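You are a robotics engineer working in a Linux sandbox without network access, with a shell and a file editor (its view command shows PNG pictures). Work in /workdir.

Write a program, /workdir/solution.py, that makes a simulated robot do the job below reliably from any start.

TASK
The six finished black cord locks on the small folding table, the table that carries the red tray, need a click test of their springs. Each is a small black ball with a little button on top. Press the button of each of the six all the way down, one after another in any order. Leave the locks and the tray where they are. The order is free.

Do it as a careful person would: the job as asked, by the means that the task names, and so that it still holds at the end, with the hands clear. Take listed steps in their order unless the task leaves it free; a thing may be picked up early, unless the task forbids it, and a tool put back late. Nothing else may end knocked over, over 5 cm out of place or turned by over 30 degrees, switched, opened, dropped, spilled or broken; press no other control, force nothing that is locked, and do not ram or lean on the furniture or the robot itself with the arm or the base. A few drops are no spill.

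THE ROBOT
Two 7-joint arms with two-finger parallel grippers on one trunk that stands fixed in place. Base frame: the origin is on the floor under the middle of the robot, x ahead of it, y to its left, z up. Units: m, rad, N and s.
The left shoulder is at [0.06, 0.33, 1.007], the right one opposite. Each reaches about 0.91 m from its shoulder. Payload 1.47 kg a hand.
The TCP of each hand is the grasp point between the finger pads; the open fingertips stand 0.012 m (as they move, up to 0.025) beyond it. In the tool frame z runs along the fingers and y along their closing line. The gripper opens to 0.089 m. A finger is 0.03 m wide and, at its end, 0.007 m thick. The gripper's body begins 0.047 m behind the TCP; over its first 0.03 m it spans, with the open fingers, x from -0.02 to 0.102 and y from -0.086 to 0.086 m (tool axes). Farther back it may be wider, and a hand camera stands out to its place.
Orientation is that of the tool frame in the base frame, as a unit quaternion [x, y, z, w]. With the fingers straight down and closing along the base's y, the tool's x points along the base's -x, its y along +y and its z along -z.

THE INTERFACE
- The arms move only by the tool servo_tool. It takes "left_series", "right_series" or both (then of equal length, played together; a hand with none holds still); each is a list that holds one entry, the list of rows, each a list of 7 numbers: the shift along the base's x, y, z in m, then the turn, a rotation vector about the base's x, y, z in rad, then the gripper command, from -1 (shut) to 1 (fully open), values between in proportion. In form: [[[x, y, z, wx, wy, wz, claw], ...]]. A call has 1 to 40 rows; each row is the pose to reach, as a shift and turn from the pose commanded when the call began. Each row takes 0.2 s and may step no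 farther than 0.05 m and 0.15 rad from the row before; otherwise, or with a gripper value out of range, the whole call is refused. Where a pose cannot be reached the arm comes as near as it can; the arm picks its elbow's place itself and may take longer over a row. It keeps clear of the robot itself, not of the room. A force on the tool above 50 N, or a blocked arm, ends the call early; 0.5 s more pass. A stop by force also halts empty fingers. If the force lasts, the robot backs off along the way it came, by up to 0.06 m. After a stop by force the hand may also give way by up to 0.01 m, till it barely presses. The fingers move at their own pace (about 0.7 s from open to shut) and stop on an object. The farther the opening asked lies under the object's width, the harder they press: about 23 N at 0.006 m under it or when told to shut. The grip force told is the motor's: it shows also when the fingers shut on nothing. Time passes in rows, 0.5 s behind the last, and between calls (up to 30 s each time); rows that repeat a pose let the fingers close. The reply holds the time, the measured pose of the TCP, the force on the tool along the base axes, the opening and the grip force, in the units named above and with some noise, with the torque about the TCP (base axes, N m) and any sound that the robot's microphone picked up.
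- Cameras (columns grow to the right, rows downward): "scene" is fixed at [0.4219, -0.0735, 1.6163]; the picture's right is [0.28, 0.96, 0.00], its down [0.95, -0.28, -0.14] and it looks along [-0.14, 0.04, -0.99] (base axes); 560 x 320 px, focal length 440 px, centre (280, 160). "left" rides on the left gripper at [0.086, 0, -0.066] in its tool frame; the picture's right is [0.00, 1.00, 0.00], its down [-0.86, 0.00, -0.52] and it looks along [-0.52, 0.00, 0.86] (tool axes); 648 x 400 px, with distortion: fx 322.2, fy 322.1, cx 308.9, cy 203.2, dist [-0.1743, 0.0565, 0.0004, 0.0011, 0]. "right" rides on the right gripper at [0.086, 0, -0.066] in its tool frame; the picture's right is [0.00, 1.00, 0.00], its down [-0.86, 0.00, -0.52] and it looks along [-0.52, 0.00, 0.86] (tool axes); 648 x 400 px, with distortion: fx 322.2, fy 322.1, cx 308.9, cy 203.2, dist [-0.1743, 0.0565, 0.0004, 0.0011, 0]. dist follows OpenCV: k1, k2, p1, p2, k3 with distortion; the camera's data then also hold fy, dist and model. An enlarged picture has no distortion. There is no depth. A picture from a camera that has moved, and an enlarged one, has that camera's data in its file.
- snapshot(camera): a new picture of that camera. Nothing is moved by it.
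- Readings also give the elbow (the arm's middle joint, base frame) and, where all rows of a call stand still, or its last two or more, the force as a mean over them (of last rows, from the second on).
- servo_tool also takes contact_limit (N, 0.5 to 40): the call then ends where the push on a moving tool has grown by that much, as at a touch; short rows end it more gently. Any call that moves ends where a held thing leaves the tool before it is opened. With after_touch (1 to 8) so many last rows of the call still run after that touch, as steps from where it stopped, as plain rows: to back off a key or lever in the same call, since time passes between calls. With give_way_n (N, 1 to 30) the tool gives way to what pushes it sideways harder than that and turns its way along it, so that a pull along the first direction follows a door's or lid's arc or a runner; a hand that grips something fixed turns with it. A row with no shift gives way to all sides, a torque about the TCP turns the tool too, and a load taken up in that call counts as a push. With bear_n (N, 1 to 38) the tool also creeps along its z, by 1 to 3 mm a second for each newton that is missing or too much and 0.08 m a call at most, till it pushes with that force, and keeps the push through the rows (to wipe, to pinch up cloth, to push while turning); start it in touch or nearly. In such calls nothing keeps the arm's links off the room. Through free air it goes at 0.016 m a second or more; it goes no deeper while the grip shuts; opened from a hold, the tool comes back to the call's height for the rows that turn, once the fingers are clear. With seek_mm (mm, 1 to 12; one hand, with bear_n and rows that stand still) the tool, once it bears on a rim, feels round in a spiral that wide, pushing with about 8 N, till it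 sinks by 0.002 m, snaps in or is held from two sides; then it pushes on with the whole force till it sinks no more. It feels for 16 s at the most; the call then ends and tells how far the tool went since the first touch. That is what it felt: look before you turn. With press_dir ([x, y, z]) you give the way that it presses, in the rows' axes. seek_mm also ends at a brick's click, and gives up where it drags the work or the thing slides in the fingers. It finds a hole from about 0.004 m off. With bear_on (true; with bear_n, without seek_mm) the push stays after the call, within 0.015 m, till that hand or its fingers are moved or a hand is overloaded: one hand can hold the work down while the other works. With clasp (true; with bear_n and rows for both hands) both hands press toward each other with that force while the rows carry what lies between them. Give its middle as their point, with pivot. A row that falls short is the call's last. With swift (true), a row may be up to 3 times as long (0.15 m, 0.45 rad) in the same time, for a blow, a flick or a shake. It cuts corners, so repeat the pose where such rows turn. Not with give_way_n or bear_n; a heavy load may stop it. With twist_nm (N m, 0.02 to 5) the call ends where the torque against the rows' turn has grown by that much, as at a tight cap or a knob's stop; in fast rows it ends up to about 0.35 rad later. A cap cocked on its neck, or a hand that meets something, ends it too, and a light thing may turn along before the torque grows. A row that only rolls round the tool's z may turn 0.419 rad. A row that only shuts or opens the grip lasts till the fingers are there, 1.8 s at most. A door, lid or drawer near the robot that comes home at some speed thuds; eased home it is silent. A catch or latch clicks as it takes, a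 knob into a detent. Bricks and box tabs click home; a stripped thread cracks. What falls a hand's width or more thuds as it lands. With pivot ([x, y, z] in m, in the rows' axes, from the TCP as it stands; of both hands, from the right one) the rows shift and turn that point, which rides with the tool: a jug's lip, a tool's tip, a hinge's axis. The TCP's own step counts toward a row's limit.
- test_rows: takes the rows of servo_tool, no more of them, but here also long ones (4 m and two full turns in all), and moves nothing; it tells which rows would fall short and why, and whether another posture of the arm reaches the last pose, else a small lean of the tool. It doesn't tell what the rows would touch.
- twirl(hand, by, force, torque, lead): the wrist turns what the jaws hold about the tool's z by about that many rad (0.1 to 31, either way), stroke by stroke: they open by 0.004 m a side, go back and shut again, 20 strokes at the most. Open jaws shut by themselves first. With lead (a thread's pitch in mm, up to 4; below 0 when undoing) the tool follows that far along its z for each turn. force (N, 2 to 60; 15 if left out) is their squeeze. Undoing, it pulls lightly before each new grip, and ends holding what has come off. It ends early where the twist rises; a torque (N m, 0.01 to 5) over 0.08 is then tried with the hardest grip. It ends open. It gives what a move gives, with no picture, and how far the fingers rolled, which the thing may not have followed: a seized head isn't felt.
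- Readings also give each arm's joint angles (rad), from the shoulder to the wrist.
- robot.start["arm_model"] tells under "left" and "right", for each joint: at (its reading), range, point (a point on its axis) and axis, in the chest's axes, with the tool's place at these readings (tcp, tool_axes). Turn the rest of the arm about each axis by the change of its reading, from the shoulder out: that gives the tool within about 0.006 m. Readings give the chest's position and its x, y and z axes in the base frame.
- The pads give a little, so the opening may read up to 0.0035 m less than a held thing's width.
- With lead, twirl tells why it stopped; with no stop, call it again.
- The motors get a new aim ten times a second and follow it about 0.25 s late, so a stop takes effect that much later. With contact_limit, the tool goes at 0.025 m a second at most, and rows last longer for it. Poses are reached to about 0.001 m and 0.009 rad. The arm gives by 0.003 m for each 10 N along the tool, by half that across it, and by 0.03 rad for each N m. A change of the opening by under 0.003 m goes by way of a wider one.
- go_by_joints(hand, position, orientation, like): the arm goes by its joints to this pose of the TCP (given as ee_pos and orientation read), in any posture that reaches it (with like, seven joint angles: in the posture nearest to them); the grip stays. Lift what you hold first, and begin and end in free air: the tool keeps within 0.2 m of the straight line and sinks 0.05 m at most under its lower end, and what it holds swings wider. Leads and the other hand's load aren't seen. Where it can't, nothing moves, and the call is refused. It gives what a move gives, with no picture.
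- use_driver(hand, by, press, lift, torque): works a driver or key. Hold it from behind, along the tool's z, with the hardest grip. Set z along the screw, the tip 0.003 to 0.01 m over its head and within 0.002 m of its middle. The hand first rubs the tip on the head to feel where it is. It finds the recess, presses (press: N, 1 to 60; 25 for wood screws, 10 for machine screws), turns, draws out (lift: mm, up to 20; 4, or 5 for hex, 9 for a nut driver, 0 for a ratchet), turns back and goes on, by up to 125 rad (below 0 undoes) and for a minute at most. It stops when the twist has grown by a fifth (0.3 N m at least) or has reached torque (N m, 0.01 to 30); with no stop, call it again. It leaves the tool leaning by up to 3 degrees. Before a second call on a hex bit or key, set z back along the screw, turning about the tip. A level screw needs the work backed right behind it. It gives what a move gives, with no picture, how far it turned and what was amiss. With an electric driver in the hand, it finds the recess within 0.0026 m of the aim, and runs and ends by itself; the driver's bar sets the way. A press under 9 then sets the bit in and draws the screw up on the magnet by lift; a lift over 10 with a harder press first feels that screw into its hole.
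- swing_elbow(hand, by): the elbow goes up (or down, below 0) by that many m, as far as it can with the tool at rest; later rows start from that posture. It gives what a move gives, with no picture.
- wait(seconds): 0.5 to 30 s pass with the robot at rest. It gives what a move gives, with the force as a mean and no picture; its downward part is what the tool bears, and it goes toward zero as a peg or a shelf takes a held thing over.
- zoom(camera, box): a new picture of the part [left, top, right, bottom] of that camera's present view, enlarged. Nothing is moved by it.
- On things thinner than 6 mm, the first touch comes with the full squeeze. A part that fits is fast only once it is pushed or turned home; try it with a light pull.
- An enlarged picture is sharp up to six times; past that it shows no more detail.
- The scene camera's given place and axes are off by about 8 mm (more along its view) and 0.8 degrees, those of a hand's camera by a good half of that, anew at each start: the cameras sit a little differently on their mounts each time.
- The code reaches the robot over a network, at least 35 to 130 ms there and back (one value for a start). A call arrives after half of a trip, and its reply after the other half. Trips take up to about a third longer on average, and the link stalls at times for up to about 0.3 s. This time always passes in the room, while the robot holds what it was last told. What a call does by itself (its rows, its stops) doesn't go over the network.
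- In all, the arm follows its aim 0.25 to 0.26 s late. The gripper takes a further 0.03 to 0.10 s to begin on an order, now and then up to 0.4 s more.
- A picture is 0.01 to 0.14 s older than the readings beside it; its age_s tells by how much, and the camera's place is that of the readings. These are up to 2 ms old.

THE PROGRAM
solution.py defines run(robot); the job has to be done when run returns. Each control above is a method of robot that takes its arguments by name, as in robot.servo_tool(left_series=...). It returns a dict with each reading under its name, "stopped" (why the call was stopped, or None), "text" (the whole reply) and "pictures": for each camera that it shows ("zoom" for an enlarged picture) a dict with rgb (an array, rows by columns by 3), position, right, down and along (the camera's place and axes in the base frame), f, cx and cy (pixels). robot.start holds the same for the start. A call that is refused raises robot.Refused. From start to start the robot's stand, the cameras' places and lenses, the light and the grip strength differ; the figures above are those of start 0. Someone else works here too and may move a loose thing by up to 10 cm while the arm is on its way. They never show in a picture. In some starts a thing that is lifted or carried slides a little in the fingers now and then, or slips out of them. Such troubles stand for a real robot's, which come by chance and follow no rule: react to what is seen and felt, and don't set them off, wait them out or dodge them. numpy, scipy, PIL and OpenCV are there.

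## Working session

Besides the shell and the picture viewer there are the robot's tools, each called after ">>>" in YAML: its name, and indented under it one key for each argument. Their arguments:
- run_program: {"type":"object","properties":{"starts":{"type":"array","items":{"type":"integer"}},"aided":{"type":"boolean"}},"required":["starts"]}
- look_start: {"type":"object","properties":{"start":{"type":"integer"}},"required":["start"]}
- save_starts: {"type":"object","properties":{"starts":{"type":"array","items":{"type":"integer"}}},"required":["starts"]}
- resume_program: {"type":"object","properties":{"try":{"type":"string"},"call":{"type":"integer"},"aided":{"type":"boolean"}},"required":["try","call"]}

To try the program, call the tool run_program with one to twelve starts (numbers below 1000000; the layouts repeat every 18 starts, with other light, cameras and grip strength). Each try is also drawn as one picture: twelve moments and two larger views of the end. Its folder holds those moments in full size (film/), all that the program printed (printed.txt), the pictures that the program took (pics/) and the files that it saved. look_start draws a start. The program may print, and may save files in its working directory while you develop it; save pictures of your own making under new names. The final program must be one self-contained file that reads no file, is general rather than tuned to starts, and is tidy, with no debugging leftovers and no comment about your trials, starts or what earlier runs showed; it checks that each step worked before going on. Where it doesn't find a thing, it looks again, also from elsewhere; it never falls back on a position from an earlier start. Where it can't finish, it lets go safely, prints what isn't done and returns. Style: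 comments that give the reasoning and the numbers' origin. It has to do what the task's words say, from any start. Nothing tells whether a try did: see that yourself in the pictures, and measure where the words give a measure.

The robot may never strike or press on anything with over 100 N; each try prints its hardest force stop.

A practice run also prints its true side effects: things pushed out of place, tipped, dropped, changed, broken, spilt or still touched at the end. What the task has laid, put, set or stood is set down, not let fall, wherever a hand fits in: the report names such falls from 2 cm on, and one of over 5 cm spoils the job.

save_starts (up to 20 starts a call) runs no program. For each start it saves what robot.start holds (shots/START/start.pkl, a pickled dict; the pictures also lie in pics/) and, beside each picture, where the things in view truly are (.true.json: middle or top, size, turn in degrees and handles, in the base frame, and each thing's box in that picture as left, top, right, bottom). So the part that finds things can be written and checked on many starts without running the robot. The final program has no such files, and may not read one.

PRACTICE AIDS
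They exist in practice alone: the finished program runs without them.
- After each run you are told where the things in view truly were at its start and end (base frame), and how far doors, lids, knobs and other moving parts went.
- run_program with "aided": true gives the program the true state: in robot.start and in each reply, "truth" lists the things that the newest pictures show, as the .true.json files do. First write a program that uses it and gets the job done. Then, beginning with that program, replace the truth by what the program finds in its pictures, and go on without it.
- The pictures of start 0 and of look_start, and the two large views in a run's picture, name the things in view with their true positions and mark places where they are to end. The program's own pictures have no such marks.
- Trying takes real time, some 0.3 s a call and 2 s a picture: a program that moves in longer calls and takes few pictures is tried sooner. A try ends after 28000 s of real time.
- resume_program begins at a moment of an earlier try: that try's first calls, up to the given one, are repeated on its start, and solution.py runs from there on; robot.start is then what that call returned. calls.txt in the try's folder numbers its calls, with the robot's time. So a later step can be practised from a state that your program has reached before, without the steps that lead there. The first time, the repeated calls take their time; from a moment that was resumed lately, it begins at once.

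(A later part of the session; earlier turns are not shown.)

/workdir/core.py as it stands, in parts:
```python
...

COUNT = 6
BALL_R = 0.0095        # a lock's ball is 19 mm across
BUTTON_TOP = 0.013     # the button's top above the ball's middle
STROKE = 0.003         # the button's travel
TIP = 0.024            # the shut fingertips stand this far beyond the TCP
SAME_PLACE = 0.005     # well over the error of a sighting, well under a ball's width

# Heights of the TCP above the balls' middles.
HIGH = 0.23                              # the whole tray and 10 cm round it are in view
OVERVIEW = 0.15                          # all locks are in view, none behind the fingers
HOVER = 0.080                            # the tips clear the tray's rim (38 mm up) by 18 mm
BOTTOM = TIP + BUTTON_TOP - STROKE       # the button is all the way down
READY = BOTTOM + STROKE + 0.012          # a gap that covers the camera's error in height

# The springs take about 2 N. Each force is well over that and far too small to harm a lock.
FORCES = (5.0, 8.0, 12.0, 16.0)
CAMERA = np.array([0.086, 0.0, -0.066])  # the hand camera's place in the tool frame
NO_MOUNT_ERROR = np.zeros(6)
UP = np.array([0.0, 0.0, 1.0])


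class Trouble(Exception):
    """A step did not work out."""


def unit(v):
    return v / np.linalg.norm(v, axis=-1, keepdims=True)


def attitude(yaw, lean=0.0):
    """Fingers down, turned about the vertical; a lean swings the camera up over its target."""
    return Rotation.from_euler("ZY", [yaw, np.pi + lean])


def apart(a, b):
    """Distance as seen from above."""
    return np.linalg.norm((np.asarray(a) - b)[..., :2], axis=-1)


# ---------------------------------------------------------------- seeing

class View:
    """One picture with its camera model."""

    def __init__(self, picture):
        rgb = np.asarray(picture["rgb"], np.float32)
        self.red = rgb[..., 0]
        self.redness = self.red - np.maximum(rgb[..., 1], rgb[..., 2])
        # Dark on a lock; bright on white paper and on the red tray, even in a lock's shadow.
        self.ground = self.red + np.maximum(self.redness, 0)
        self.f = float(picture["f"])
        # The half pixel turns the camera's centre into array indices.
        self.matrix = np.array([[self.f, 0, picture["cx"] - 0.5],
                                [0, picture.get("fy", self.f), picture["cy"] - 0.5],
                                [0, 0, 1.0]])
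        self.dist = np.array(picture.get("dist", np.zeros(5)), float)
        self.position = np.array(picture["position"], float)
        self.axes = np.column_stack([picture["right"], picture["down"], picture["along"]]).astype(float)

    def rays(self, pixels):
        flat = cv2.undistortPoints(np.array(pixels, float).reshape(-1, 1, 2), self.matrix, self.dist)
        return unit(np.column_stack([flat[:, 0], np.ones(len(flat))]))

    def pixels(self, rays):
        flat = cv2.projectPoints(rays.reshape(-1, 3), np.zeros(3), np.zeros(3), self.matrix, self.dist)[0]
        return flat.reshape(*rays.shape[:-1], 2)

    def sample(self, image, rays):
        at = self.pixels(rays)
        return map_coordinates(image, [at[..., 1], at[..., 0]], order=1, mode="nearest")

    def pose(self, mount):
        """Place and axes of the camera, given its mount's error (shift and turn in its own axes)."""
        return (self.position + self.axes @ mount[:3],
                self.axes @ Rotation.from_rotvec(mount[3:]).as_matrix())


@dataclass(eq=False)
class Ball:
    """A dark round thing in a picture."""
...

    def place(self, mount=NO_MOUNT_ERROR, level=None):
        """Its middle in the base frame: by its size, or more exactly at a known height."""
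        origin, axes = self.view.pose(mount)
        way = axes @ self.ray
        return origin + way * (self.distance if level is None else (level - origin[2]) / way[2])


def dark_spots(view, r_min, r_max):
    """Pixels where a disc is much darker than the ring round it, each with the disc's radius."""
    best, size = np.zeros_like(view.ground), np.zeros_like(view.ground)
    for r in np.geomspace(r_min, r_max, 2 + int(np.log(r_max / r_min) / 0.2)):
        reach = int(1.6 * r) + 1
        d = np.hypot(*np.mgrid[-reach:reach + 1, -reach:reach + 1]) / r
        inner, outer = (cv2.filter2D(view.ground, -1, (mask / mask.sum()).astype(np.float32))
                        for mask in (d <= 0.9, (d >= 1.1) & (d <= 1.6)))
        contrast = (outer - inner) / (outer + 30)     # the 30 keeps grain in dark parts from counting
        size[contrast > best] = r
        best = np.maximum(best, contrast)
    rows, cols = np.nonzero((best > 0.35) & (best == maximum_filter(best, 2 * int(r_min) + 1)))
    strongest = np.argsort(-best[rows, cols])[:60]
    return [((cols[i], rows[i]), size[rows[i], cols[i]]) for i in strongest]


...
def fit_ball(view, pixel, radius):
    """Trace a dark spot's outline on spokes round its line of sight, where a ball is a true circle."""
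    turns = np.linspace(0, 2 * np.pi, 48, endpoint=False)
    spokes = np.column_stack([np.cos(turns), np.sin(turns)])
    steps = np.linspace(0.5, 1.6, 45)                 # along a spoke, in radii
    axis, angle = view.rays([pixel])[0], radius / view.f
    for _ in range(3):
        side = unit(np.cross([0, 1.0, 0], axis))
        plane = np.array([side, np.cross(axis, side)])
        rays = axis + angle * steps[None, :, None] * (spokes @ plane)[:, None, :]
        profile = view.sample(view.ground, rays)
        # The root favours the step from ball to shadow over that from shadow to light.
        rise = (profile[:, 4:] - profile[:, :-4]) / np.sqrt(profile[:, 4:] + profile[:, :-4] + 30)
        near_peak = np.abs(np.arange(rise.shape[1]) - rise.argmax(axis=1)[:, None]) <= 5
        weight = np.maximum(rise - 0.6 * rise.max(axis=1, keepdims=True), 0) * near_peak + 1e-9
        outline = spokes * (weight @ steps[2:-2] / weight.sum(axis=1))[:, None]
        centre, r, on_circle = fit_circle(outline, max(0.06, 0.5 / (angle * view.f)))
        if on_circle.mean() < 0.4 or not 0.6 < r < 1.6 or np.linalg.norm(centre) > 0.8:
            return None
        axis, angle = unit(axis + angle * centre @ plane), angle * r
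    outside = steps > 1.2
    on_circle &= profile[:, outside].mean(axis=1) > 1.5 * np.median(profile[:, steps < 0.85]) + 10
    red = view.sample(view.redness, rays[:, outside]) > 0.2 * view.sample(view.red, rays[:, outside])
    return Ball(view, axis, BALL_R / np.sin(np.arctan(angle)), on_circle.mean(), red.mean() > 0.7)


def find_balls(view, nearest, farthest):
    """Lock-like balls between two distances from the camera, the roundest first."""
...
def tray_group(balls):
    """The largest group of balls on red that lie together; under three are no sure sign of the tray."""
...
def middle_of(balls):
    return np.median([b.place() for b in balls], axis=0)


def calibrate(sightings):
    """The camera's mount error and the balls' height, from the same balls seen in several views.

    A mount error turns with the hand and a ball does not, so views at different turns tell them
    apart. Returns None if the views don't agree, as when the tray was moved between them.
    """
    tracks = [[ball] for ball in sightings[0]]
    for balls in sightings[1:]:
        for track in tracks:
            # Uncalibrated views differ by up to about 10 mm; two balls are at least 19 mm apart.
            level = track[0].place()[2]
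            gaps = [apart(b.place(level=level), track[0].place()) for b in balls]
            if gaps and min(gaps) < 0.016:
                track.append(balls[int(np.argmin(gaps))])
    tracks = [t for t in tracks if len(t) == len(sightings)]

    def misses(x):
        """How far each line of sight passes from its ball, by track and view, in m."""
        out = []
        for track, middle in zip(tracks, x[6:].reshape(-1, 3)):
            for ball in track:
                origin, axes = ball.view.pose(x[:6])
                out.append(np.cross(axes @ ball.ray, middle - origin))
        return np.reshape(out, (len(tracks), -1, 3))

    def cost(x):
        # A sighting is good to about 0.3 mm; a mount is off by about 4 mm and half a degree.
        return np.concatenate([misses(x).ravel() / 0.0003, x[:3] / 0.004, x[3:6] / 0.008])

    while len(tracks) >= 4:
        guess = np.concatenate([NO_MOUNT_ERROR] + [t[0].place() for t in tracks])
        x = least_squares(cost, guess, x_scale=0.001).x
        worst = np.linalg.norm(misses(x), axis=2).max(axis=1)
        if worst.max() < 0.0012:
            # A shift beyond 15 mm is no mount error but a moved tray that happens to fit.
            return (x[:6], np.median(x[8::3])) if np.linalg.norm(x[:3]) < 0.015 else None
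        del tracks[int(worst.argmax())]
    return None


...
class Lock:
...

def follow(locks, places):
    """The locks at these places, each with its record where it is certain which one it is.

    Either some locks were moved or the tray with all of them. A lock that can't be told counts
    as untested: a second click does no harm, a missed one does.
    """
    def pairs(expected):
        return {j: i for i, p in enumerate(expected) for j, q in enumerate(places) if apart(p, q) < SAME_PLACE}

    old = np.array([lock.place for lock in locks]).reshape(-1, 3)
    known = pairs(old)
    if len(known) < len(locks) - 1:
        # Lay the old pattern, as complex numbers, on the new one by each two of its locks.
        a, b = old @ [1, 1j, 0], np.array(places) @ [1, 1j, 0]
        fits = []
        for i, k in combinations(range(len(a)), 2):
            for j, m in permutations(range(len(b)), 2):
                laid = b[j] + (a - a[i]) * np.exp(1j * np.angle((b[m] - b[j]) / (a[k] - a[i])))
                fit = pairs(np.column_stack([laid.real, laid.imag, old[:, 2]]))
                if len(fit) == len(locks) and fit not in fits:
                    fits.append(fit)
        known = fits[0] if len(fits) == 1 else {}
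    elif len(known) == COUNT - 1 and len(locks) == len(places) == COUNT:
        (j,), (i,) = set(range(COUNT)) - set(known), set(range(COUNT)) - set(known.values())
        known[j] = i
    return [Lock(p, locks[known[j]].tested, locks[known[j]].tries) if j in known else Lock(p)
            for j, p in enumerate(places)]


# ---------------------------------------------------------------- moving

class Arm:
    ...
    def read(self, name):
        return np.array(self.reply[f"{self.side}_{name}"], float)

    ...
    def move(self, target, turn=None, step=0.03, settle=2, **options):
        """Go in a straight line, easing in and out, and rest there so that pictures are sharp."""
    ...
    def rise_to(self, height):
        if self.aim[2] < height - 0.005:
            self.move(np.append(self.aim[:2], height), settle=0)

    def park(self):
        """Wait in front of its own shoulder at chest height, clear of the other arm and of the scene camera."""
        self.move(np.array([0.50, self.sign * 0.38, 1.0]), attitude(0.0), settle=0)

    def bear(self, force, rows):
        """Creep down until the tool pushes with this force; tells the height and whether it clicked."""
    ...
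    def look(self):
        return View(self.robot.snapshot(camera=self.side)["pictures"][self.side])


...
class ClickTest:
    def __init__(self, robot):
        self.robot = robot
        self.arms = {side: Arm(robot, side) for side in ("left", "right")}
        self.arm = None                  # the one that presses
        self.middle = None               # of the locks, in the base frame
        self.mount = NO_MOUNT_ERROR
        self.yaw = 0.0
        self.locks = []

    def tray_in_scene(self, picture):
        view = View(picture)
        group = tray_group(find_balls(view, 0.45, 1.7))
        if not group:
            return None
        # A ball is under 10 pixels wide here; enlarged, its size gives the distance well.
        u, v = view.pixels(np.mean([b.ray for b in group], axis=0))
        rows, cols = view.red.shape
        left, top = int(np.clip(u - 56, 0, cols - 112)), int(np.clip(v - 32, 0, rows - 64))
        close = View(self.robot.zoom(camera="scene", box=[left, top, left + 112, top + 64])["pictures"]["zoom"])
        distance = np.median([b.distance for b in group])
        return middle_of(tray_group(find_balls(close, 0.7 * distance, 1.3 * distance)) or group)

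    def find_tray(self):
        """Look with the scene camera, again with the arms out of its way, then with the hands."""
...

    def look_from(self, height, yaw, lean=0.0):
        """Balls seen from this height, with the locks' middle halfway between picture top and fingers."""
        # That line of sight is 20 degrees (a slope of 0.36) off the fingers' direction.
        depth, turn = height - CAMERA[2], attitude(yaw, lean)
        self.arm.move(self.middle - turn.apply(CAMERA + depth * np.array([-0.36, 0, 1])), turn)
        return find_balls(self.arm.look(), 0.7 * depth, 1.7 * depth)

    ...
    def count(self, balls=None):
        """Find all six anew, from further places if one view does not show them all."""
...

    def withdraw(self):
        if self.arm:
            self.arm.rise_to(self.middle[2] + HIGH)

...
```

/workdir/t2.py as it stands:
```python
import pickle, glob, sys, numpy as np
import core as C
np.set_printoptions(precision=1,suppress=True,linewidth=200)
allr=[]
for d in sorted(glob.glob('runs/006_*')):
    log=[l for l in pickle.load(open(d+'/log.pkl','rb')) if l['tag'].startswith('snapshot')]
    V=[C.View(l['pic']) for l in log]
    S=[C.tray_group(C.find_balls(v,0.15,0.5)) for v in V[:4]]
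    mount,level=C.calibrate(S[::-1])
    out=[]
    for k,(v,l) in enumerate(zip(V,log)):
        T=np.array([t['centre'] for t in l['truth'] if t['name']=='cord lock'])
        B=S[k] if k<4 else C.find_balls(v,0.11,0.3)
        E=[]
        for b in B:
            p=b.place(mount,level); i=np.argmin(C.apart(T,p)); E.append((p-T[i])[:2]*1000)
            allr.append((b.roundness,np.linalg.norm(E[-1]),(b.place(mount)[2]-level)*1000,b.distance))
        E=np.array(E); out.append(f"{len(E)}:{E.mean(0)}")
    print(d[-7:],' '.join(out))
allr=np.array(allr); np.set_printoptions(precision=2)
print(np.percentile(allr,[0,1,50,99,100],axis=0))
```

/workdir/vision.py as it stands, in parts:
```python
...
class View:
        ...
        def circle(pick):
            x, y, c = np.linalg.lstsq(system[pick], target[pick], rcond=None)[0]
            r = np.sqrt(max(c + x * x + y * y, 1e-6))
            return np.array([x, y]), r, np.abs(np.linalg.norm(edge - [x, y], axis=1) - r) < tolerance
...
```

View /workdir/runs/006_start14/film.png

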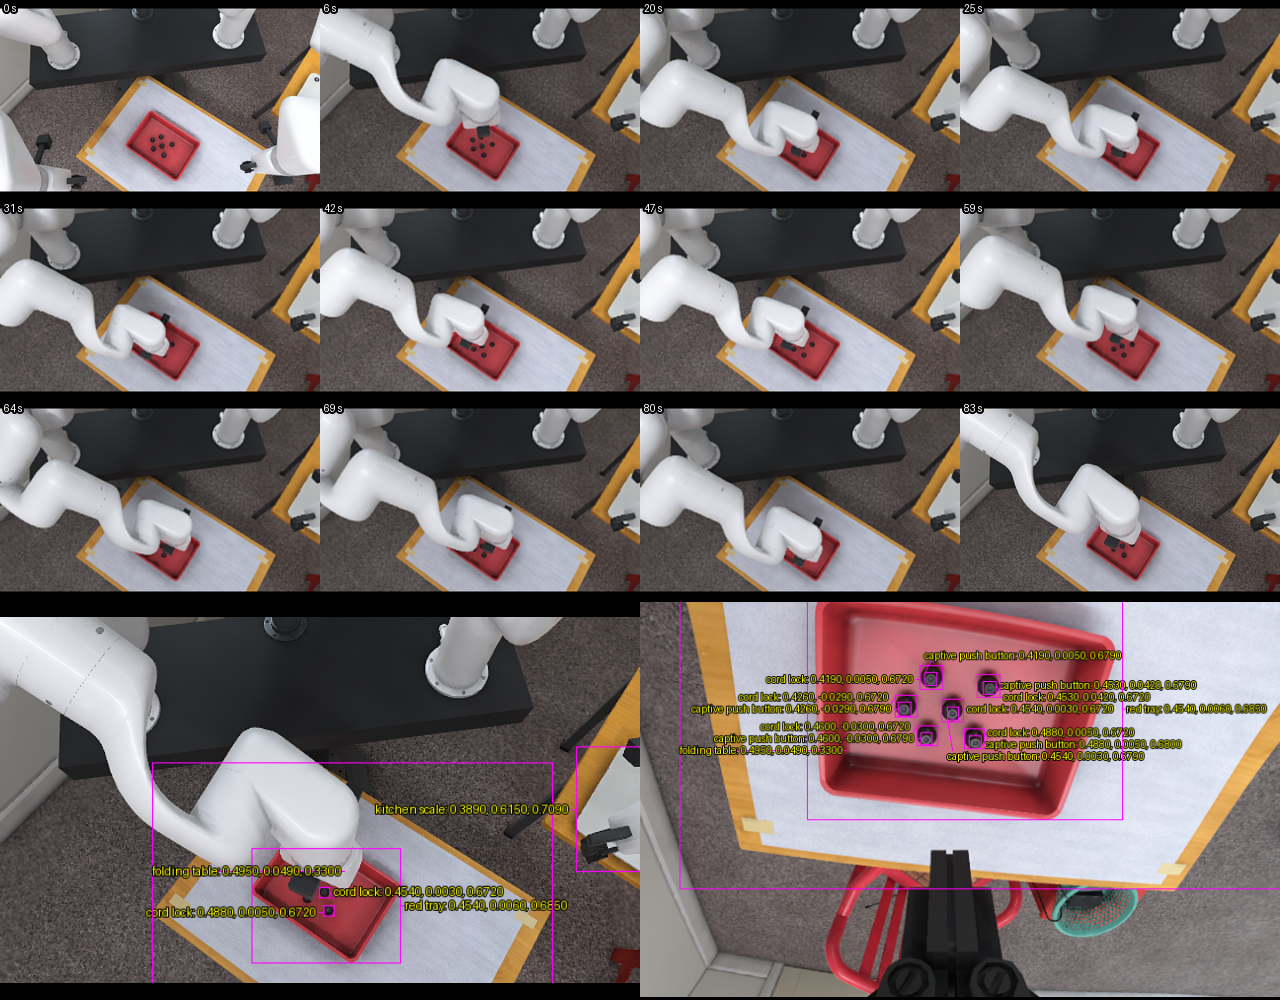

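```bash
cd /workdir; cat > t3.py <<'EOF'
import pickle, glob, sys, numpy as np, cv2
from PIL import Image
import core as C
np.set_printoptions(precision=1,suppress=True,linewidth=200)
d=sys.argv[1]
log=[l for l in pickle.load(open(d+'/log.pkl','rb')) if l['tag'].startswith('snapshot')]
print({k:v for k,v in log[0]['pic'].items() if k in('f','fy','cx','cy','dist')})
V=[C.View(l['pic']) for l in log]
S=[C.tray_group(C.find_balls(v,0.15,0.5)) for v in V[:4]]
mount,level=C.calibrate(S[::-1])
tiles=[]
for k in (0,3,6,7):
    v,l=V[k],log[k]
    T=np.array([t['centre'] for t in l['truth'] if t['name']=='cord lock'])
    B=S[k] if k<4 else C.find_balls(v,0.11,0.3)
    Z=4
    im=cv2.resize(l['pic']['rgb'],None,fx=Z,fy=Z,interpolation=cv2.INTER_CUBIC)
    for b in B:
        p=b.place(mount,level); i=np.argmin(C.apart(T,p))
        print(k,v.pixels(b.ray),(p-T[i])[:2]*1000,round(b.roundness,2),round((b.place(mount)[2]-level)*1000,1))
        side=C.unit(np.cross([0,1.,0],b.ray)); up=np.cross(b.ray,side); a=np.tan(np.arcsin(C.BALL_R/b.distance))
        t=np.linspace(0,6.28,40)[:,None]
        for q in v.pixels(b.ray+a*(np.cos(t)*side+np.sin(t)*up)): cv2.circle(im,tuple(((q+0.5)*Z).astype(int).tolist()),1,(0,255,0),-1)
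    c=(np.mean([v.pixels(b.ray) for b in B],0)*Z).astype(int)
    x0=max(c[0]-400,0);y0=max(c[1]-280,0)
    tiles.append(im[y0:y0+560,x0:x0+800])
Image.fromarray(np.vstack([np.hstack(tiles[:2]),np.hstack(tiles[2:])])).save('my/z.png')
EOF
python3 t3.py runs/006_start14
```

```text
{'f': 322.2, 'cx': 308.9, 'cy': 203.2, 'fy': 322.1, 'dist': array([-0.2,  0.1,  0. ,  0. ,  0. ])}
0 [352.6 157.9] [0.6 1.5] 1.0 -8.4
0 [312.1 192.3] [1.5 0.7] 1.0 -9.3
0 [312.  120.7] [-0.1  0.4] 1.0 -6.7
0 [273.2 129.3] [ 0.4 -0.3] 1.0 -5.4
0 [309.9 158.8] [1.5 0.7] 0.98 -8.8
0 [273.8 165.1] [ 1.7 -0.6] 0.94 -8.0
3 [354.6 105.9] [0.8 1.9] 1.0 -2.3
3 [242.3 132.4] [ 0.4 -0.4] 1.0 -2.1
3 [271.8 171.4] [ 1.9 -0.8] 1.0 -2.5
3 [335.8 175.9] [1.7 0.8] 1.0 -3.0
3 [276.1  93.9] [-0.1  0.7] 1.0 -2.3
3 [305.6 139.1] [1.7 0.8] 1.0 -2.5
6 [364.2 152.7] [1.4 1.7] 1.0 0.7
6 [313.6 199. ] [2.  0.4] 0.9 -0.2
6 [395.5 206.5] [3.3 1.6] 0.85 -0.7
6 [461.3 168.3] [2.2 2.2] 0.77 -0.3
6 [424.  247.7] [3.5 2.1] 0.77 -1.7
6 [347.2 243.5] [2.8 0.8] 0.75 -0.8
7 [310.7 199.4] [1.7 0.7] 0.85 0.0
7 [406.  211.7] [2.7 1.3] 0.81 -0.8
7 [376.3 281. ] [3.9 0.2] 0.81 -2.5
7 [267.5 239.7] [ 2.6 -0.9] 0.75 -1.9
```

View /workdir/my/z.png

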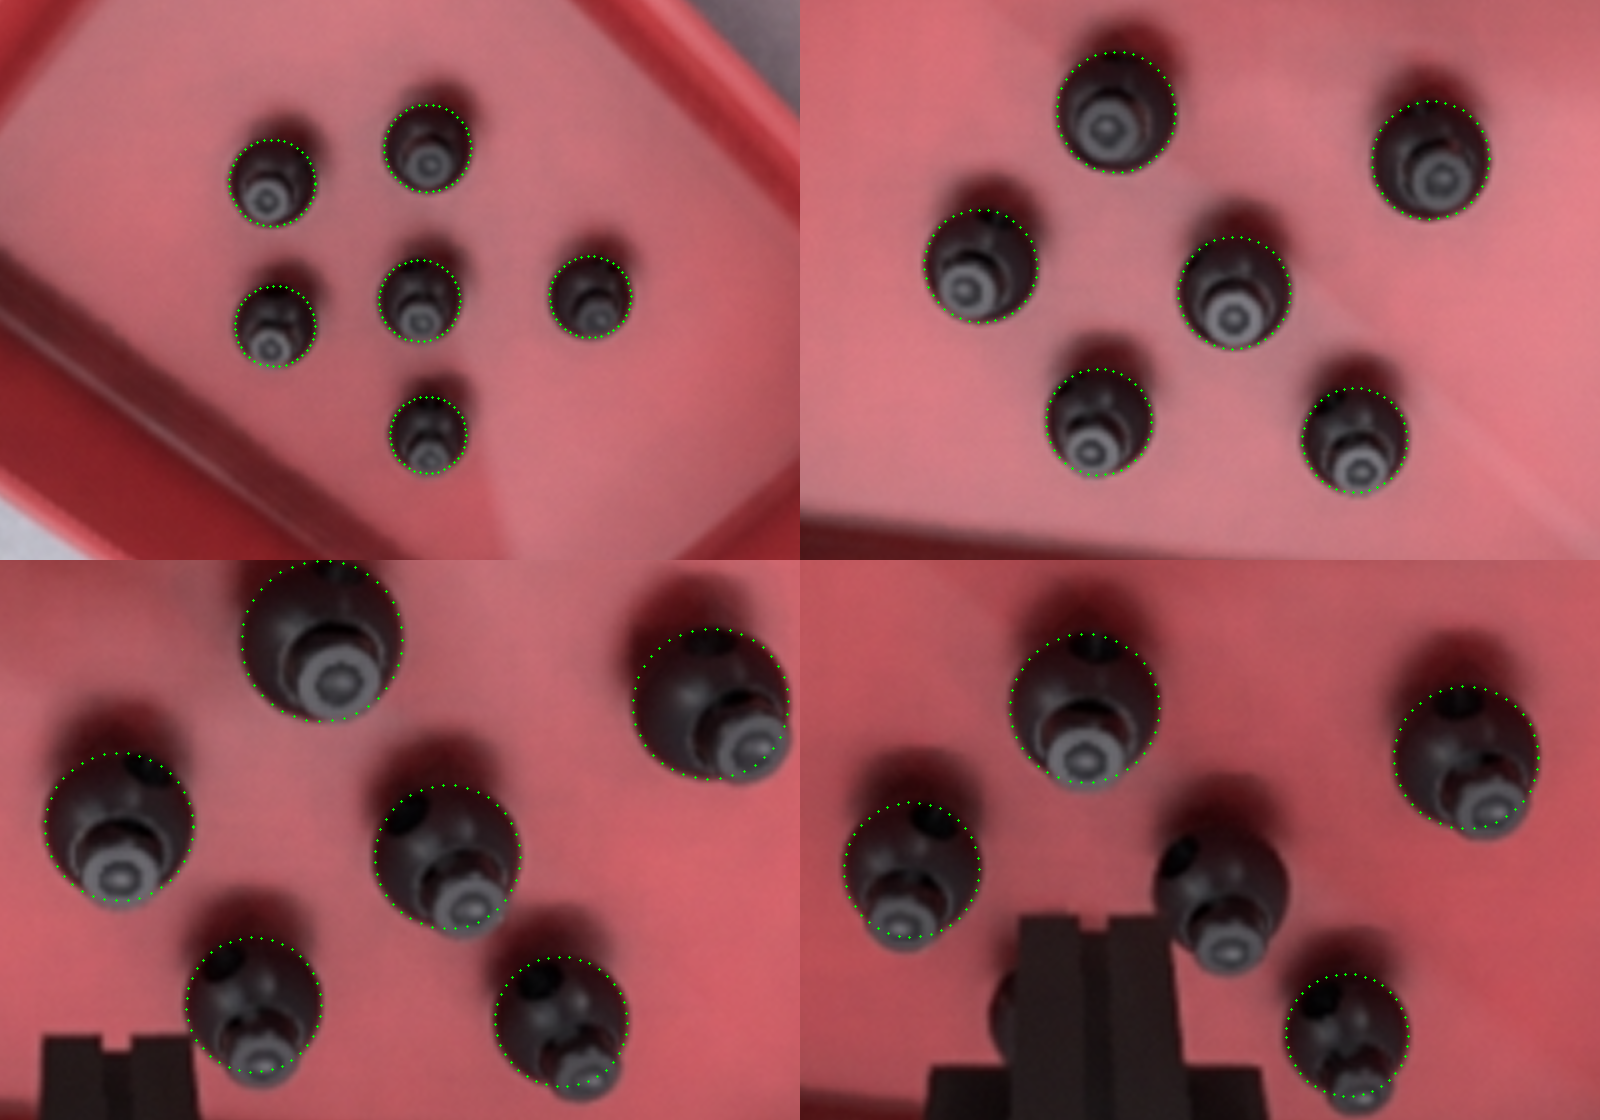

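```bash
cd /workdir; cp core.py core_v1.py; python3 - <<'EOF'
s=open('core.py').read()
def rep(a,b,n=1):
    global s
    assert s.count(a)==n,(a,s.count(a))
    s=s.replace(a,b)
rep('''
    def pose(self, mount):
        """Place and axes of the camera, given its mount's error (shift and turn in its own axes)."""
        return (self.position + self.axes @ mount[:3],
                self.axes @ Rotation.from_rotvec(mount[3:]).as_matrix())
''','')
rep('''    def place(self, mount=NO_MOUNT_ERROR, level=None):
        """Its middle in the base frame: by its size, or more exactly at a known height."""
        origin, axes = self.view.pose(mount)
        way = axes @ self.ray
        return origin + way * (self.distance if level is None else (level - origin[2]) / way[2])
''','''    def line(self, error):
        """Its line of sight in the base frame, given the camera's error (shift, turn, scale of the lens)."""
        ray = unit(self.ray * [1, 1, 1 + error[6]])
        return (self.view.position + self.view.axes @ error[:3],
                self.view.axes @ Rotation.from_rotvec(error[3:6]).apply(ray))

    def place(self, error=NO_ERROR, level=None):
        """Its middle in the base frame: by its size, or more exactly at a known height."""
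        origin, way = self.line(error)
        return origin + way * (self.distance * (1 + error[6]) if level is None else (level - origin[2]) / way[2])
''')
rep('NO_MOUNT_ERROR = np.zeros(6)','NO_ERROR = np.zeros(7)')
s=s.replace('NO_MOUNT_ERROR','NO_ERROR').replace('self.mount','self.error')
rep('x[6:].reshape','x[7:].reshape')
rep('''                origin, axes = ball.view.pose(x[:6])
                out.append(np.cross(axes @ ball.ray, middle - origin))''','''                origin, way = ball.line(x[:7])
                out.append(np.cross(way, middle - origin))''')
rep('x[3:6] / 0.008])','x[3:6] / 0.008, x[6:7] / 0.02])')
rep('(x[:6], np.median(x[8::3]))','(x[:7], np.median(x[9::3]))')
open('core.py','w').write(s)
EOF
sed -i 's/print(d\[-7:\],/print(d[-7:],round(mount[6]*100,1),round(level,4),/' t2.py; python3 t2.py
```

```text
start10 -0.5 0.6725 6:[-0.6  0.1] 6:[-0.6  0.1] 6:[-0.7  0.2] 6:[-0.6  0.1] 6:[0.3 0.3] 5:[0.1 1. ] 4:[0.7 1. ] 5:[ 1.1 -0.1] 6:[ 0.2 -0.4] 6:[0. 0.] 6:[-0.2  0.1]
start11 -0.2 0.673 6:[0.3 0.7] 6:[0.3 0.7] 6:[0.4 0.7] 6:[0.3 0.6] 6:[0.3 0.3] 6:[0.  0.5] 6:[0.6 0.3] 5:[0.6 0.1] 5:[0.5 0.3] 6:[0.3 0.5] 6:[0.4 0.9]
start12 -0.5 0.6723 6:[-0.3 -0.6] 6:[-0.4 -0.6] 6:[-0.3 -0.4] 6:[-0.5 -0.8] 6:[-0.6 -0.4] 6:[-0.7 -0.3] 6:[-0.9 -0.5] 5:[-0.5 -0.4] 5:[-0.6 -0.4] 6:[-0.6 -0.3] 6:[-0.6 -0.5]
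start13 -0.2 0.6727 6:[0.5 0.4] 6:[0.6 0.5] 6:[0.5 0.3] 6:[0.7 0.5] 6:[1.  0.4] 6:[0.7 0.5] 6:[0.7 0.8] 4:[0.7 0.9] 4:[0.7 0.4] 6:[0.9 0.5] 6:[0.8 0.5]
start14 -0.0 0.6736 6:[0.9 0.4] 6:[1.  0.4] 6:[0.9 0.2] 6:[1.1 0.5] 6:[1.5 0.2] 6:[1.5 1.4] 6:[2.6 1.5] 4:[2.8 0.3] 4:[ 1.4 -1.4] 6:[0.8 0.2] 6:[1.  0.7]
_start7 0.2 0.6725 6:[ 0.1 -0.7] 6:[ 0.1 -0.6] 6:[ 0.  -0.7] 6:[ 0.1 -0.7] 5:[ 0.  -0.9] 5:[-0.1 -1. ] 4:[-0.7 -1.1] 5:[-0.8 -0.4] 6:[-0.2 -0.3] 6:[ 0.4 -0.9] 6:[ 0.2 -0.8]
_start8 -0.0 0.672 6:[ 0.5 -0.6] 6:[ 0.6 -0.6] 6:[ 0.6 -0.6] 6:[ 0.5 -0.7] 6:[ 0.7 -0. ] 6:[-0.1 -0.1] 6:[-0.1 -0.7] 5:[-0.4 -1.1] 5:[-0.4 -0.5] 5:[0.3 0. ] 6:[ 0.5 -0.9]
_start9 0.3 0.6723 6:[ 0.7 -0. ] 6:[ 0.8 -0. ] 6:[ 0.7 -0.1] 6:[ 0.7 -0. ] 6:[ 0.9 -0.3] 6:[ 0.8 -0.2] 6:[ 1.  -0.2] 5:[ 0.9 -0.4] 5:[ 1.  -0.2] 6:[ 0.8 -0.6] 6:[0.9 0.1]
[[  0.67   0.   -26.55   0.14]
 [  0.71   0.11 -20.24   0.15]
 [  1.     0.89  -5.     0.21]
 [  1.     3.02   0.73   0.34]
 [  1.     4.13   1.14   0.36]]
```

```bash
cd /workdir; cat > t4.py <<'EOF'
import pickle, glob, sys, numpy as np
import core as C
from scipy.optimize import least_squares
np.set_printoptions(precision=1,suppress=True,linewidth=200)
for d in sorted(glob.glob('runs/006_*')):
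    log=[l for l in pickle.load(open(d+'/log.pkl','rb')) if l['tag'].startswith('snapshot')]
    obs=[]
    for k,l in enumerate(log):
        v=C.View(l['pic'])
        T=np.array([t['centre'] for t in l['truth'] if t['name']=='cord lock'])
        for b in C.tray_group(C.find_balls(v,0.11,0.5)):
            obs.append((b,T[np.argmin(C.apart(T,b.place()))]))
    def cost(x,free):
        e=np.append(x[:6],x[6]*free); out=[]
        for b,t in obs:
            o,w=b.line(e); out.append(np.cross(w,t+[0,0,x[7]]-o))
        return np.ravel(out)*1000
    r0=least_squares(cost,np.zeros(8),args=(0,),x_scale=0.001); r1=least_squares(cost,np.zeros(8),args=(1,),x_scale=0.001)
    print(d[-7:],'rms fixed f %.2f free f %.2f'%(np.sqrt(2*r0.cost/len(obs)),np.sqrt(2*r1.cost/len(obs))),r1.x*1000)
EOF
python3 t4.py
```

```text
start10 rms fixed f 0.47 free f 0.47 [ 1.1 -1.8  1.3  4.1  2.7 -2.2  4.9  0.8]
start11 rms fixed f 0.49 free f 0.48 [ 2.2  1.8 -1.8  7.5 -3.7 -1.6 15.7  0.9]
start12 rms fixed f 0.45 free f 0.45 [ 3.7  0.2 -2.2  7.6 -0.5 -2.1 -5.6  0.1]
start13 rms fixed f 0.46 free f 0.46 [ 0.4 -2.2 -3.9  4.4  0.3  8.  11.5  0.4]
start14 rms fixed f 0.47 free f 0.46 [-2.8 -0.5  6.   3.2  5.   5.6 14.3  0.7]
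_start7 rms fixed f 0.43 free f 0.43 [ 4.5  2.5 -3.6  5.9 -0.2  2.2  3.4  1.2]
_start8 rms fixed f 0.49 free f 0.48 [-4.8 -1.5 -9.5  6.7 -0.1 -0.1 14.8 -0.2]
_start9 rms fixed f 0.45 free f 0.45 [-0.6 -0.7  2.9  0.5 -4.1 -0.8 -5.4  0.3]
```

```bash
cd /workdir; cp core_v1.py core.py; python3 - <<'EOF'
s=open('core.py').read()
def rep(a,b,n=1):
    global s
    assert s.count(a)==n,(a,s.count(a))
    s=s.replace(a,b)
def between(a,b,new):
    global s
    i=s.index(a); j=s.index(b,i)
    s=s[:i]+new+s[j:]

between('COUNT = 6','class Trouble','''COUNT = 6

# Sizes of the parts and of the hand, in m.
BALL_R = 0.0095        # a lock's ball is 19 mm across
BUTTON_TOP = 0.013     # the button's top above the ball's middle
STROKE = 0.003         # the button's travel
RIM = 0.038            # the tray's rim above the balls' middles
TIP = 0.024            # the shut fingertips stand this far beyond the TCP
CAMERA = np.array([0.086, 0.0, -0.066])    # the hand camera's place in the tool frame
SAME_PLACE = 0.006     # well over the error of a sighting, well under a ball's width

# Heights of the TCP above the balls' middles.
HIGH = 0.23                          # the whole tray is in view
CLOSE = 0.15                         # the locks are in view, none behind the fingers
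HOVER = TIP + RIM + 0.018            # the tips pass over the rim
READY = TIP + BUTTON_TOP + 0.010     # the gap is several times the error in height
BOTTOM = TIP + BUTTON_TOP - STROKE   # the button is all the way down

# A spring takes about 2 N. Each force is well over that and far too small to harm a lock.
FORCES = (5.0, 8.0, 12.0, 16.0)
TRIES = 3              # pushes that one lock is given

NO_MOUNT_ERROR = np.zeros(6)
UP = np.array([0.0, 0.0, 1.0])


''')

rep('''

# ---------------------------------------------------------------- seeing
''','''

def pair_up(old, new):
    """{index in new: index in old} of the points that are in the same place in both."""
    return {j: i for i, p in enumerate(old) for j, q in enumerate(new) if apart(p, q) < SAME_PLACE}


# ---------------------------------------------------------------- seeing
''')

rep('''        self.f = float(picture["f"])
''','''        # The table's wood is reddish too, but has far more green than blue.
        self.is_red = (self.redness > 0.2 * self.red + 5) & (rgb[..., 1] - rgb[..., 2] < 0.2 * self.red)
        self.f = float(picture["f"])
''')
rep('''        self.red = rgb[..., 0]
        self.redness = self.red - np.maximum(rgb[..., 1], rgb[..., 2])
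''','''        red, green, blue = np.moveaxis(rgb, -1, 0)
        redness = red - np.maximum(green, blue)
''')
rep('''        self.ground = self.red + np.maximum(self.redness, 0)
''','''        self.ground = red + np.maximum(redness, 0)
''')
rep('''(self.redness > 0.2 * self.red + 5) & (rgb[..., 1] - rgb[..., 2] < 0.2 * self.red)''','''((redness > 0.15 * red + 5) & (green - blue < 0.2 * red)).astype(np.uint8)''')
rep('''    red = view.sample(view.redness, rays[:, outside]) > 0.2 * view.sample(view.red, rays[:, outside])
    return Ball(view, axis, BALL_R / np.sin(np.arctan(angle)), on_circle.mean(), red.mean() > 0.7)''',
'''    on_red = view.sample(view.is_red, rays[:, outside]).mean() > 0.7
    return Ball(view, axis, BALL_R / np.sin(np.arctan(angle)), on_circle.mean(), on_red)''')
rep('view.red.shape','view.ground.shape')
rep('''    def pose(self, mount):
        """Place and axes of the camera, given its mount's error (shift and turn in its own axes)."""
        return (self.position + self.axes @ mount[:3],
                self.axes @ Rotation.from_rotvec(mount[3:]).as_matrix())
''','''    def lines(self, rays, mount):
        """The camera's place and these rays in the base frame, given its mount's error (shift, turn)."""
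        return self.position + self.axes @ mount[:3], Rotation.from_rotvec(mount[3:]).apply(rays) @ self.axes.T

    def at_level(self, rays, mount, level):
        """Where these rays come down to a height."""
        origin, ways = self.lines(rays, mount)
        return origin + ways * (level - origin[2]) / ways[..., 2:]
''')
between('    def place(self, mount=NO','def dark_spots','''    def rough_place(self):
        return self.view.position + self.view.axes @ self.ray * self.distance


''')
rep('''np.median([b.place() for b in balls], axis=0)
''','''np.median([b.rough_place() for b in balls], axis=0)


def find_rim(view, mount, level):
    """Points on the tray's outer edge: the outline of the largest red patch, set at the rim's height."""
    outlines, _ = cv2.findContours(view.is_red, cv2.RETR_EXTERNAL, cv2.CHAIN_APPROX_NONE)
    if not outlines:
        return np.empty((0, 3))
    return view.at_level(view.rays(max(outlines, key=cv2.contourArea)), mount, level + RIM)
''')
between('def calibrate(','    def misses(x):','''def calibrate(sightings):
    """The camera's mount error and the balls' height, from the same balls seen in several views.

    A mount error turns with the hand and a ball does not, so views at different turns tell them
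    apart. Returns None if the views don't agree, as when the tray was moved between them.
    """
    if not all(sightings):
        return None
    level = middle_of(sightings[0])[2]
    first, *others = [np.array([b.view.at_level(b.ray, NO_MOUNT_ERROR, level) for b in balls])
                      for balls in sightings]
    tracks = [[ball] for ball in sightings[0]]
    for balls, places in zip(sightings[1:], others):
        # Before the calibration the views lie up to 15 mm apart, so the pattern is matched as a whole.
        shifts = [q - p for p in first for q in places if apart(p, q) < 0.025]
        for j, i in max((pair_up(first + s, places) for s in shifts), key=len, default={}).items():
            tracks[i].append(balls[j])
    tracks = [t for t in tracks if len(t) == len(sightings)]

''')
rep('''                origin, axes = ball.view.pose(x[:6])
                out.append(np.cross(axes @ ball.ray, middle - origin))''','''                origin, way = ball.view.lines(ball.ray, x[:6])
                out.append(np.cross(way, middle - origin))''')
rep('[t[0].place() for t in tracks]','[t[0].rough_place() for t in tracks]')
rep('''        # A sighting is good to about 0.3 mm;''','''        # A sighting is good to about 0.2 mm;''')
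rep('misses(x).ravel() / 0.0003','misses(x).ravel() / 0.0002')

between('def follow(','# ---------------------------------------------------------------- moving','''def follow(locks, places):
    """The locks at these places, each with its record where it is certain which one it is.

    Either one lock was moved or the tray with all of them. A lock that can't be told counts as
    untested: a second click does no harm, a missed one does.
    """
    old, new = np.reshape([k.place for k in locks], (-1, 3)), np.array(places)
    known = pair_up(old, new)
    if len(known) == COUNT - 1 and len(old) == len(new) == COUNT:
        (j,), (i,) = set(range(COUNT)) - set(known), set(range(COUNT)) - set(known.values())
        known[j] = i
    elif len(known) < min(len(old), len(new)):
        # Lay the old pattern, as complex numbers, on the new one by each two of its locks.
        a, b = old @ [1, 1j, 0], new @ [1, 1j, 0]
        fits = []
        for i, k in combinations(range(len(a)), 2):
            for j, m in permutations(range(len(b)), 2):
                laid = b[j] + (a - a[i]) * np.exp(1j * np.angle((b[m] - b[j]) / (a[k] - a[i])))
                fit = pair_up(np.column_stack([laid.real, laid.imag, old[:, 2]]), new)
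                if len(fit) == min(len(old), len(new)) and fit not in fits:
                    fits.append(fit)
        if fits:
            known = fits[0] if len(fits) == 1 else {}
    found = [locks[known[j]] if j in known else Lock(place) for j, place in enumerate(new)]
    for lock, place in zip(found, new):
        lock.place = place
    return found


''')

rep('''        self.yaw = 0.0
        self.locks = []
''','''        self.yaw = 0.0                   # the usual turn of the hand
        self.rim = np.empty((0, 3))
        self.locks = []
        self.last_click = None           # the lock and the place of the latest click
''')
between('    def look_from(','    def withdraw','''    def look_from(self, height, yaw, lean=0.0, aside=0.0):
        """A picture with the locks halfway between its top and the fingers, and the balls in it."""
        # That line of sight is 20 degrees (a slope of 0.36) off the fingers' direction.
        depth, turn = height - CAMERA[2], attitude(yaw, lean)
        self.arm.move(self.middle - turn.apply(CAMERA + depth * np.array([-0.36, aside, 1])), turn)
        view = self.arm.look()
        return view, find_balls(view, 0.7 * depth, 1.7 * depth)

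    def approach(self):
        """Find the tray; ready the nearer hand, fingers shut, and take the other out of its way."""
        self.middle = self.find_tray()
        near, far = ("left", "right") if self.middle[1] > 0 else ("right", "left")
        self.arm = self.arms[near]
        self.arms[far].park()
        self.arm.claw = -1.0
        self.arm.rise_to(self.middle[2] + CLOSE + 0.03)

    def survey(self):
        """Calibrate the hand's camera on the locks, from different heights, turns, leans and sides."""
        for attempt in range(6):
            if attempt == 3 or self.arm is None:
                self.approach()
            high = tray_group(self.look_from(HIGH + 0.04 * (attempt % 3), 0.0)[1])
            if not high:
                continue
            self.middle = middle_of(high)
            # Turn the way the wrist has room. The tool's z points down, against the yaw.
            plus, minus = self.arm.reply[f"{self.arm.side} joints allow a turn about the tool's z of"]
            self.yaw = -0.6 if plus >= -minus else 0.6
            views = [(2 * self.yaw, 0.0, 0.0), (self.yaw, 0.4, 0.0), (self.yaw, 0.0, 0.3), (self.yaw, 0.0, -0.3)]
            close = [tray_group(self.look_from(CLOSE, *pose)[1]) for pose in views]
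            result = calibrate(close + [high])
            if result:
                self.mount, self.middle[2] = result
                return
        raise Trouble("the views of the locks don't agree")

    def places(self, balls):
        """Where those balls stand that have a lock's size at the locks' height, in or by the tray."""
        places = []
        for ball in balls:
            place = ball.view.at_level(ball.ray, self.mount, self.middle[2])
            due = ball.view.f * BALL_R / np.linalg.norm(place - ball.view.position)
            seen = ball.view.f * BALL_R / ball.distance
            # Radii in pixels; blur takes up to 0.7 off.
            if abs(seen - due) < 0.9 + 0.05 * due and apart(place, self.middle) < 0.22:
                places.append(place)
        return places

    def count(self):
        """Find all six anew, from further places if need be. True if they are just as they were."""
        most = []
        # The leaning views look straight down, and so behind the tray's walls.
        for pose in ((HIGH, self.yaw), (HIGH, self.yaw, 0.4), (HIGH + 0.06, 2 * self.yaw), (CLOSE, 0.0, 0.4)):
            view, balls = self.look_from(*pose)
            places = self.places(balls)[:COUNT]
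            if len(places) >= max(len(most), 1):
                most, self.rim = places, find_rim(view, self.mount, self.middle[2])
                self.middle = np.mean(places, axis=0)
            if len(most) == COUNT:
                break
        if not most:
            raise Trouble("the locks are out of sight")
        unchanged = len(pair_up([k.place for k in self.locks], most)) == len(most) == len(self.locks)
        self.locks = follow(self.locks, most)
        if self.last_click:
            # With another lock where the click was, the tray may have been moved just before it.
            lock, place = self.last_click
            if any(k is not lock and apart(k.place, place) < 0.018 for k in self.locks):
                lock.tested, self.last_click = False, None
        return unchanged

    def hover(self, lock):
        """Go over a lock with the usual turn, or by a wall with one that lays the fingers along it."""
        def cost(yaw):
            # At the rim's height the fingers take 15 mm ahead and the line of sight 35 mm behind.
            ahead, rim = np.array([np.cos(yaw), np.sin(yaw), 0]), self.rim - lock.place
            room = apart(rim, np.outer(np.clip(rim @ ahead, -0.035, 0.015), ahead))
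            # 30 mm from the outer edge is enough: half the shut fingers' 28 mm, the rim's width and a margin.
            return 0.001 * abs(yaw - self.yaw) - room.min(initial=0.030)

        yaw = min(self.yaw * np.linspace(0, 4.75, 20), key=cost)     # short of a half turn
        self.arm.move(lock.place + HOVER * UP, attitude(yaw))

    def in_place(self, lock):
        """A last look from just above. False if this lock isn't seen in its place, or any is seen elsewhere."""
        self.hover(lock)
        seen = self.places(find_balls(self.arm.look(), 0.11, 0.22))
        known = pair_up([k.place for k in self.locks], seen)
        for j, i in known.items():
            if self.locks[i] is lock and len(known) == len(seen):
                lock.place = seen[j]
                return True
        return False

    def press(self, lock):
        """Push a button to its stop and let it up. True if it clicked and sank no further under more force."""
        arm = self.arm
        try:
            arm.move(lock.place + READY * UP, step=0.006, contact_limit=4.0)
            # The arm may settle a millimetre or two off; the fingertips' face is 12 mm wide.
            miss = (lock.place - arm.read("ee_pos")) * [1, 1, 0]
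            if np.linalg.norm(miss) > 0.001:
                arm.move(arm.aim + miss)
            height, clicked = arm.bear(FORCES[0], rows=10)
            for force in FORCES[1:]:
                # Much higher or lower than this, it isn't the button that the tips rest on.
                if abs(height - lock.place[2] - BOTTOM) > 0.009:
                    return False
                before, (height, click) = height, arm.bear(force, rows=5)
                clicked = clicked or click
                # A spring that still gave would sink by millimetres; the stop gives by 0.3 mm.
                if before - height < 0.0007 and arm.read("mean force")[2] > 0.7 * force:
                    return clicked
            return False
        finally:
            arm.move(np.append(arm.aim[:2], lock.place[2] + HOVER), step=0.012, settle=0)

    def test(self, lock):
        if not self.in_place(lock):
            if not self.count():
                print("Something has been moved; the locks were found anew.")
                return
            self.hover(lock)             # nothing has moved, so only the close look was hindered
        lock.tries += 1
        lock.tested = self.press(lock)
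        if not lock.tested:
            raise Trouble(f"the lock at {np.round(lock.place, 3)} gave no click and stop")
        self.last_click = lock, lock.place

    def waiting(self):
        return [k for k in self.locks if not k.tested and k.tries < TRIES]

    def work(self):
        """Survey, then test lock by lock; after any trouble begin again with the survey."""
        for _ in range(2 * TRIES):
            try:
                self.survey()
                self.count()
                for _ in range(4 * COUNT):
                    if not self.waiting():
                        self.count()     # a closing look, in case a lock was moved or overlooked
                        if not self.waiting():
                            return
                    self.test(min(self.waiting(), key=lambda k: (k.tries, apart(k.place, self.arm.aim))))
            except Trouble as trouble:
                print(f"Starting with a fresh look, as {trouble}.")
                self.withdraw()

''')
open('core.py','w').write(s)
EOF
cat > t5.py <<'EOF'
import pickle, glob, numpy as np
import core as C
np.set_printoptions(precision=2,suppress=True,linewidth=200)
rows=[]
for d in sorted(glob.glob('runs/006_*')):
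    log=[l for l in pickle.load(open(d+'/log.pkl','rb')) if l['tag'].startswith('snapshot')]
    V=[C.View(l['pic']) for l in log]
    S=[C.tray_group(C.find_balls(v,0.15,0.5)) for v in V[:4]]
    mount,level=C.calibrate(S[::-1])
    rim=C.find_rim(V[0],mount,level)
    import cv2
    print(d[-7:],[len(s) for s in S],level,cv2.minAreaRect((rim[:,:2]*1000).astype(np.float32)))
    for v in V:
        for b in C.find_balls(v,0.11,0.5):
            p=v.at_level(b.ray,mount,level); due=v.f*C.BALL_R/np.linalg.norm(p-v.position); seen=v.f*C.BALL_R/b.distance
            rows.append((due,seen-due,abs(seen-due)/(0.9+0.05*due),b.roundness,b.on_red))
print(np.percentile(np.array(rows,float),[0,1,10,50,90,99,100],axis=0))
for i in range(18):
    s=pickle.load(open(f'shots/{i}/start.pkl','rb'))
    print(len(C.tray_group(C.find_balls(C.View(s['pictures']['scene']),0.45,1.7))),end=' ')
EOF
python3 t5.py
```

```text
start10 [6, 6, 6, 6] 0.6724447236009117 ((453.7604064941406, 75.61770629882812), (228.6019287109375, 169.93026733398438), 47.39952087402344)
start11 [6, 6, 6, 6] 0.6729534756266305 ((453.60028076171875, 6.1981048583984375), (227.8128662109375, 168.97854614257812), 47.24405288696289)
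start12 [6, 6, 6, 6] 0.6723446080872315 ((453.0295715332031, 75.48796081542969), (226.86892700195312, 167.90164184570312), 47.90827178955078)
start13 [6, 6, 6, 6] 0.6727647001136798 ((448.34149169921875, 10.7335205078125), (228.92820739746094, 184.0943145751953), 46.5963020324707)
start14 [6, 6, 6, 6] 0.6734774114889577 ((454.85174560546875, 6.5924224853515625), (231.14671325683594, 169.72406005859375), 47.512413024902344)
_start7 [6, 6, 6, 6] 0.672624507612011 ((453.7381286621094, 75.04598236083984), (226.33282470703125, 167.14015197753906), 47.66790771484375)
_start8 [6, 6, 6, 6] 0.6721503320899218 ((453.6058349609375, 4.7459869384765625), (225.1597442626953, 165.99969482421875), 47.661922454833984)
_start9 [6, 6, 6, 6] 0.6722511102745352 ((454.41204833984375, -65.45274353027344), (228.58285522460938, 168.8682403564453), 47.388553619384766)
[[ 9.16 -1.59  0.    0.67  1.  ]
 [ 9.48 -1.49  0.01  0.71  1.  ]
 [12.63 -1.05  0.06  0.81  1.  ]
 [15.08 -0.53  0.33  1.    1.  ]
 [19.31 -0.02  0.63  1.    1.  ]
 [20.61  0.41  0.83  1.    1.  ]
 [20.91  0.49  0.89  1.    1.  ]]
6 6 6 6 6 6 6 6 6 6 6 6 6 6 6 6 6 6 
```

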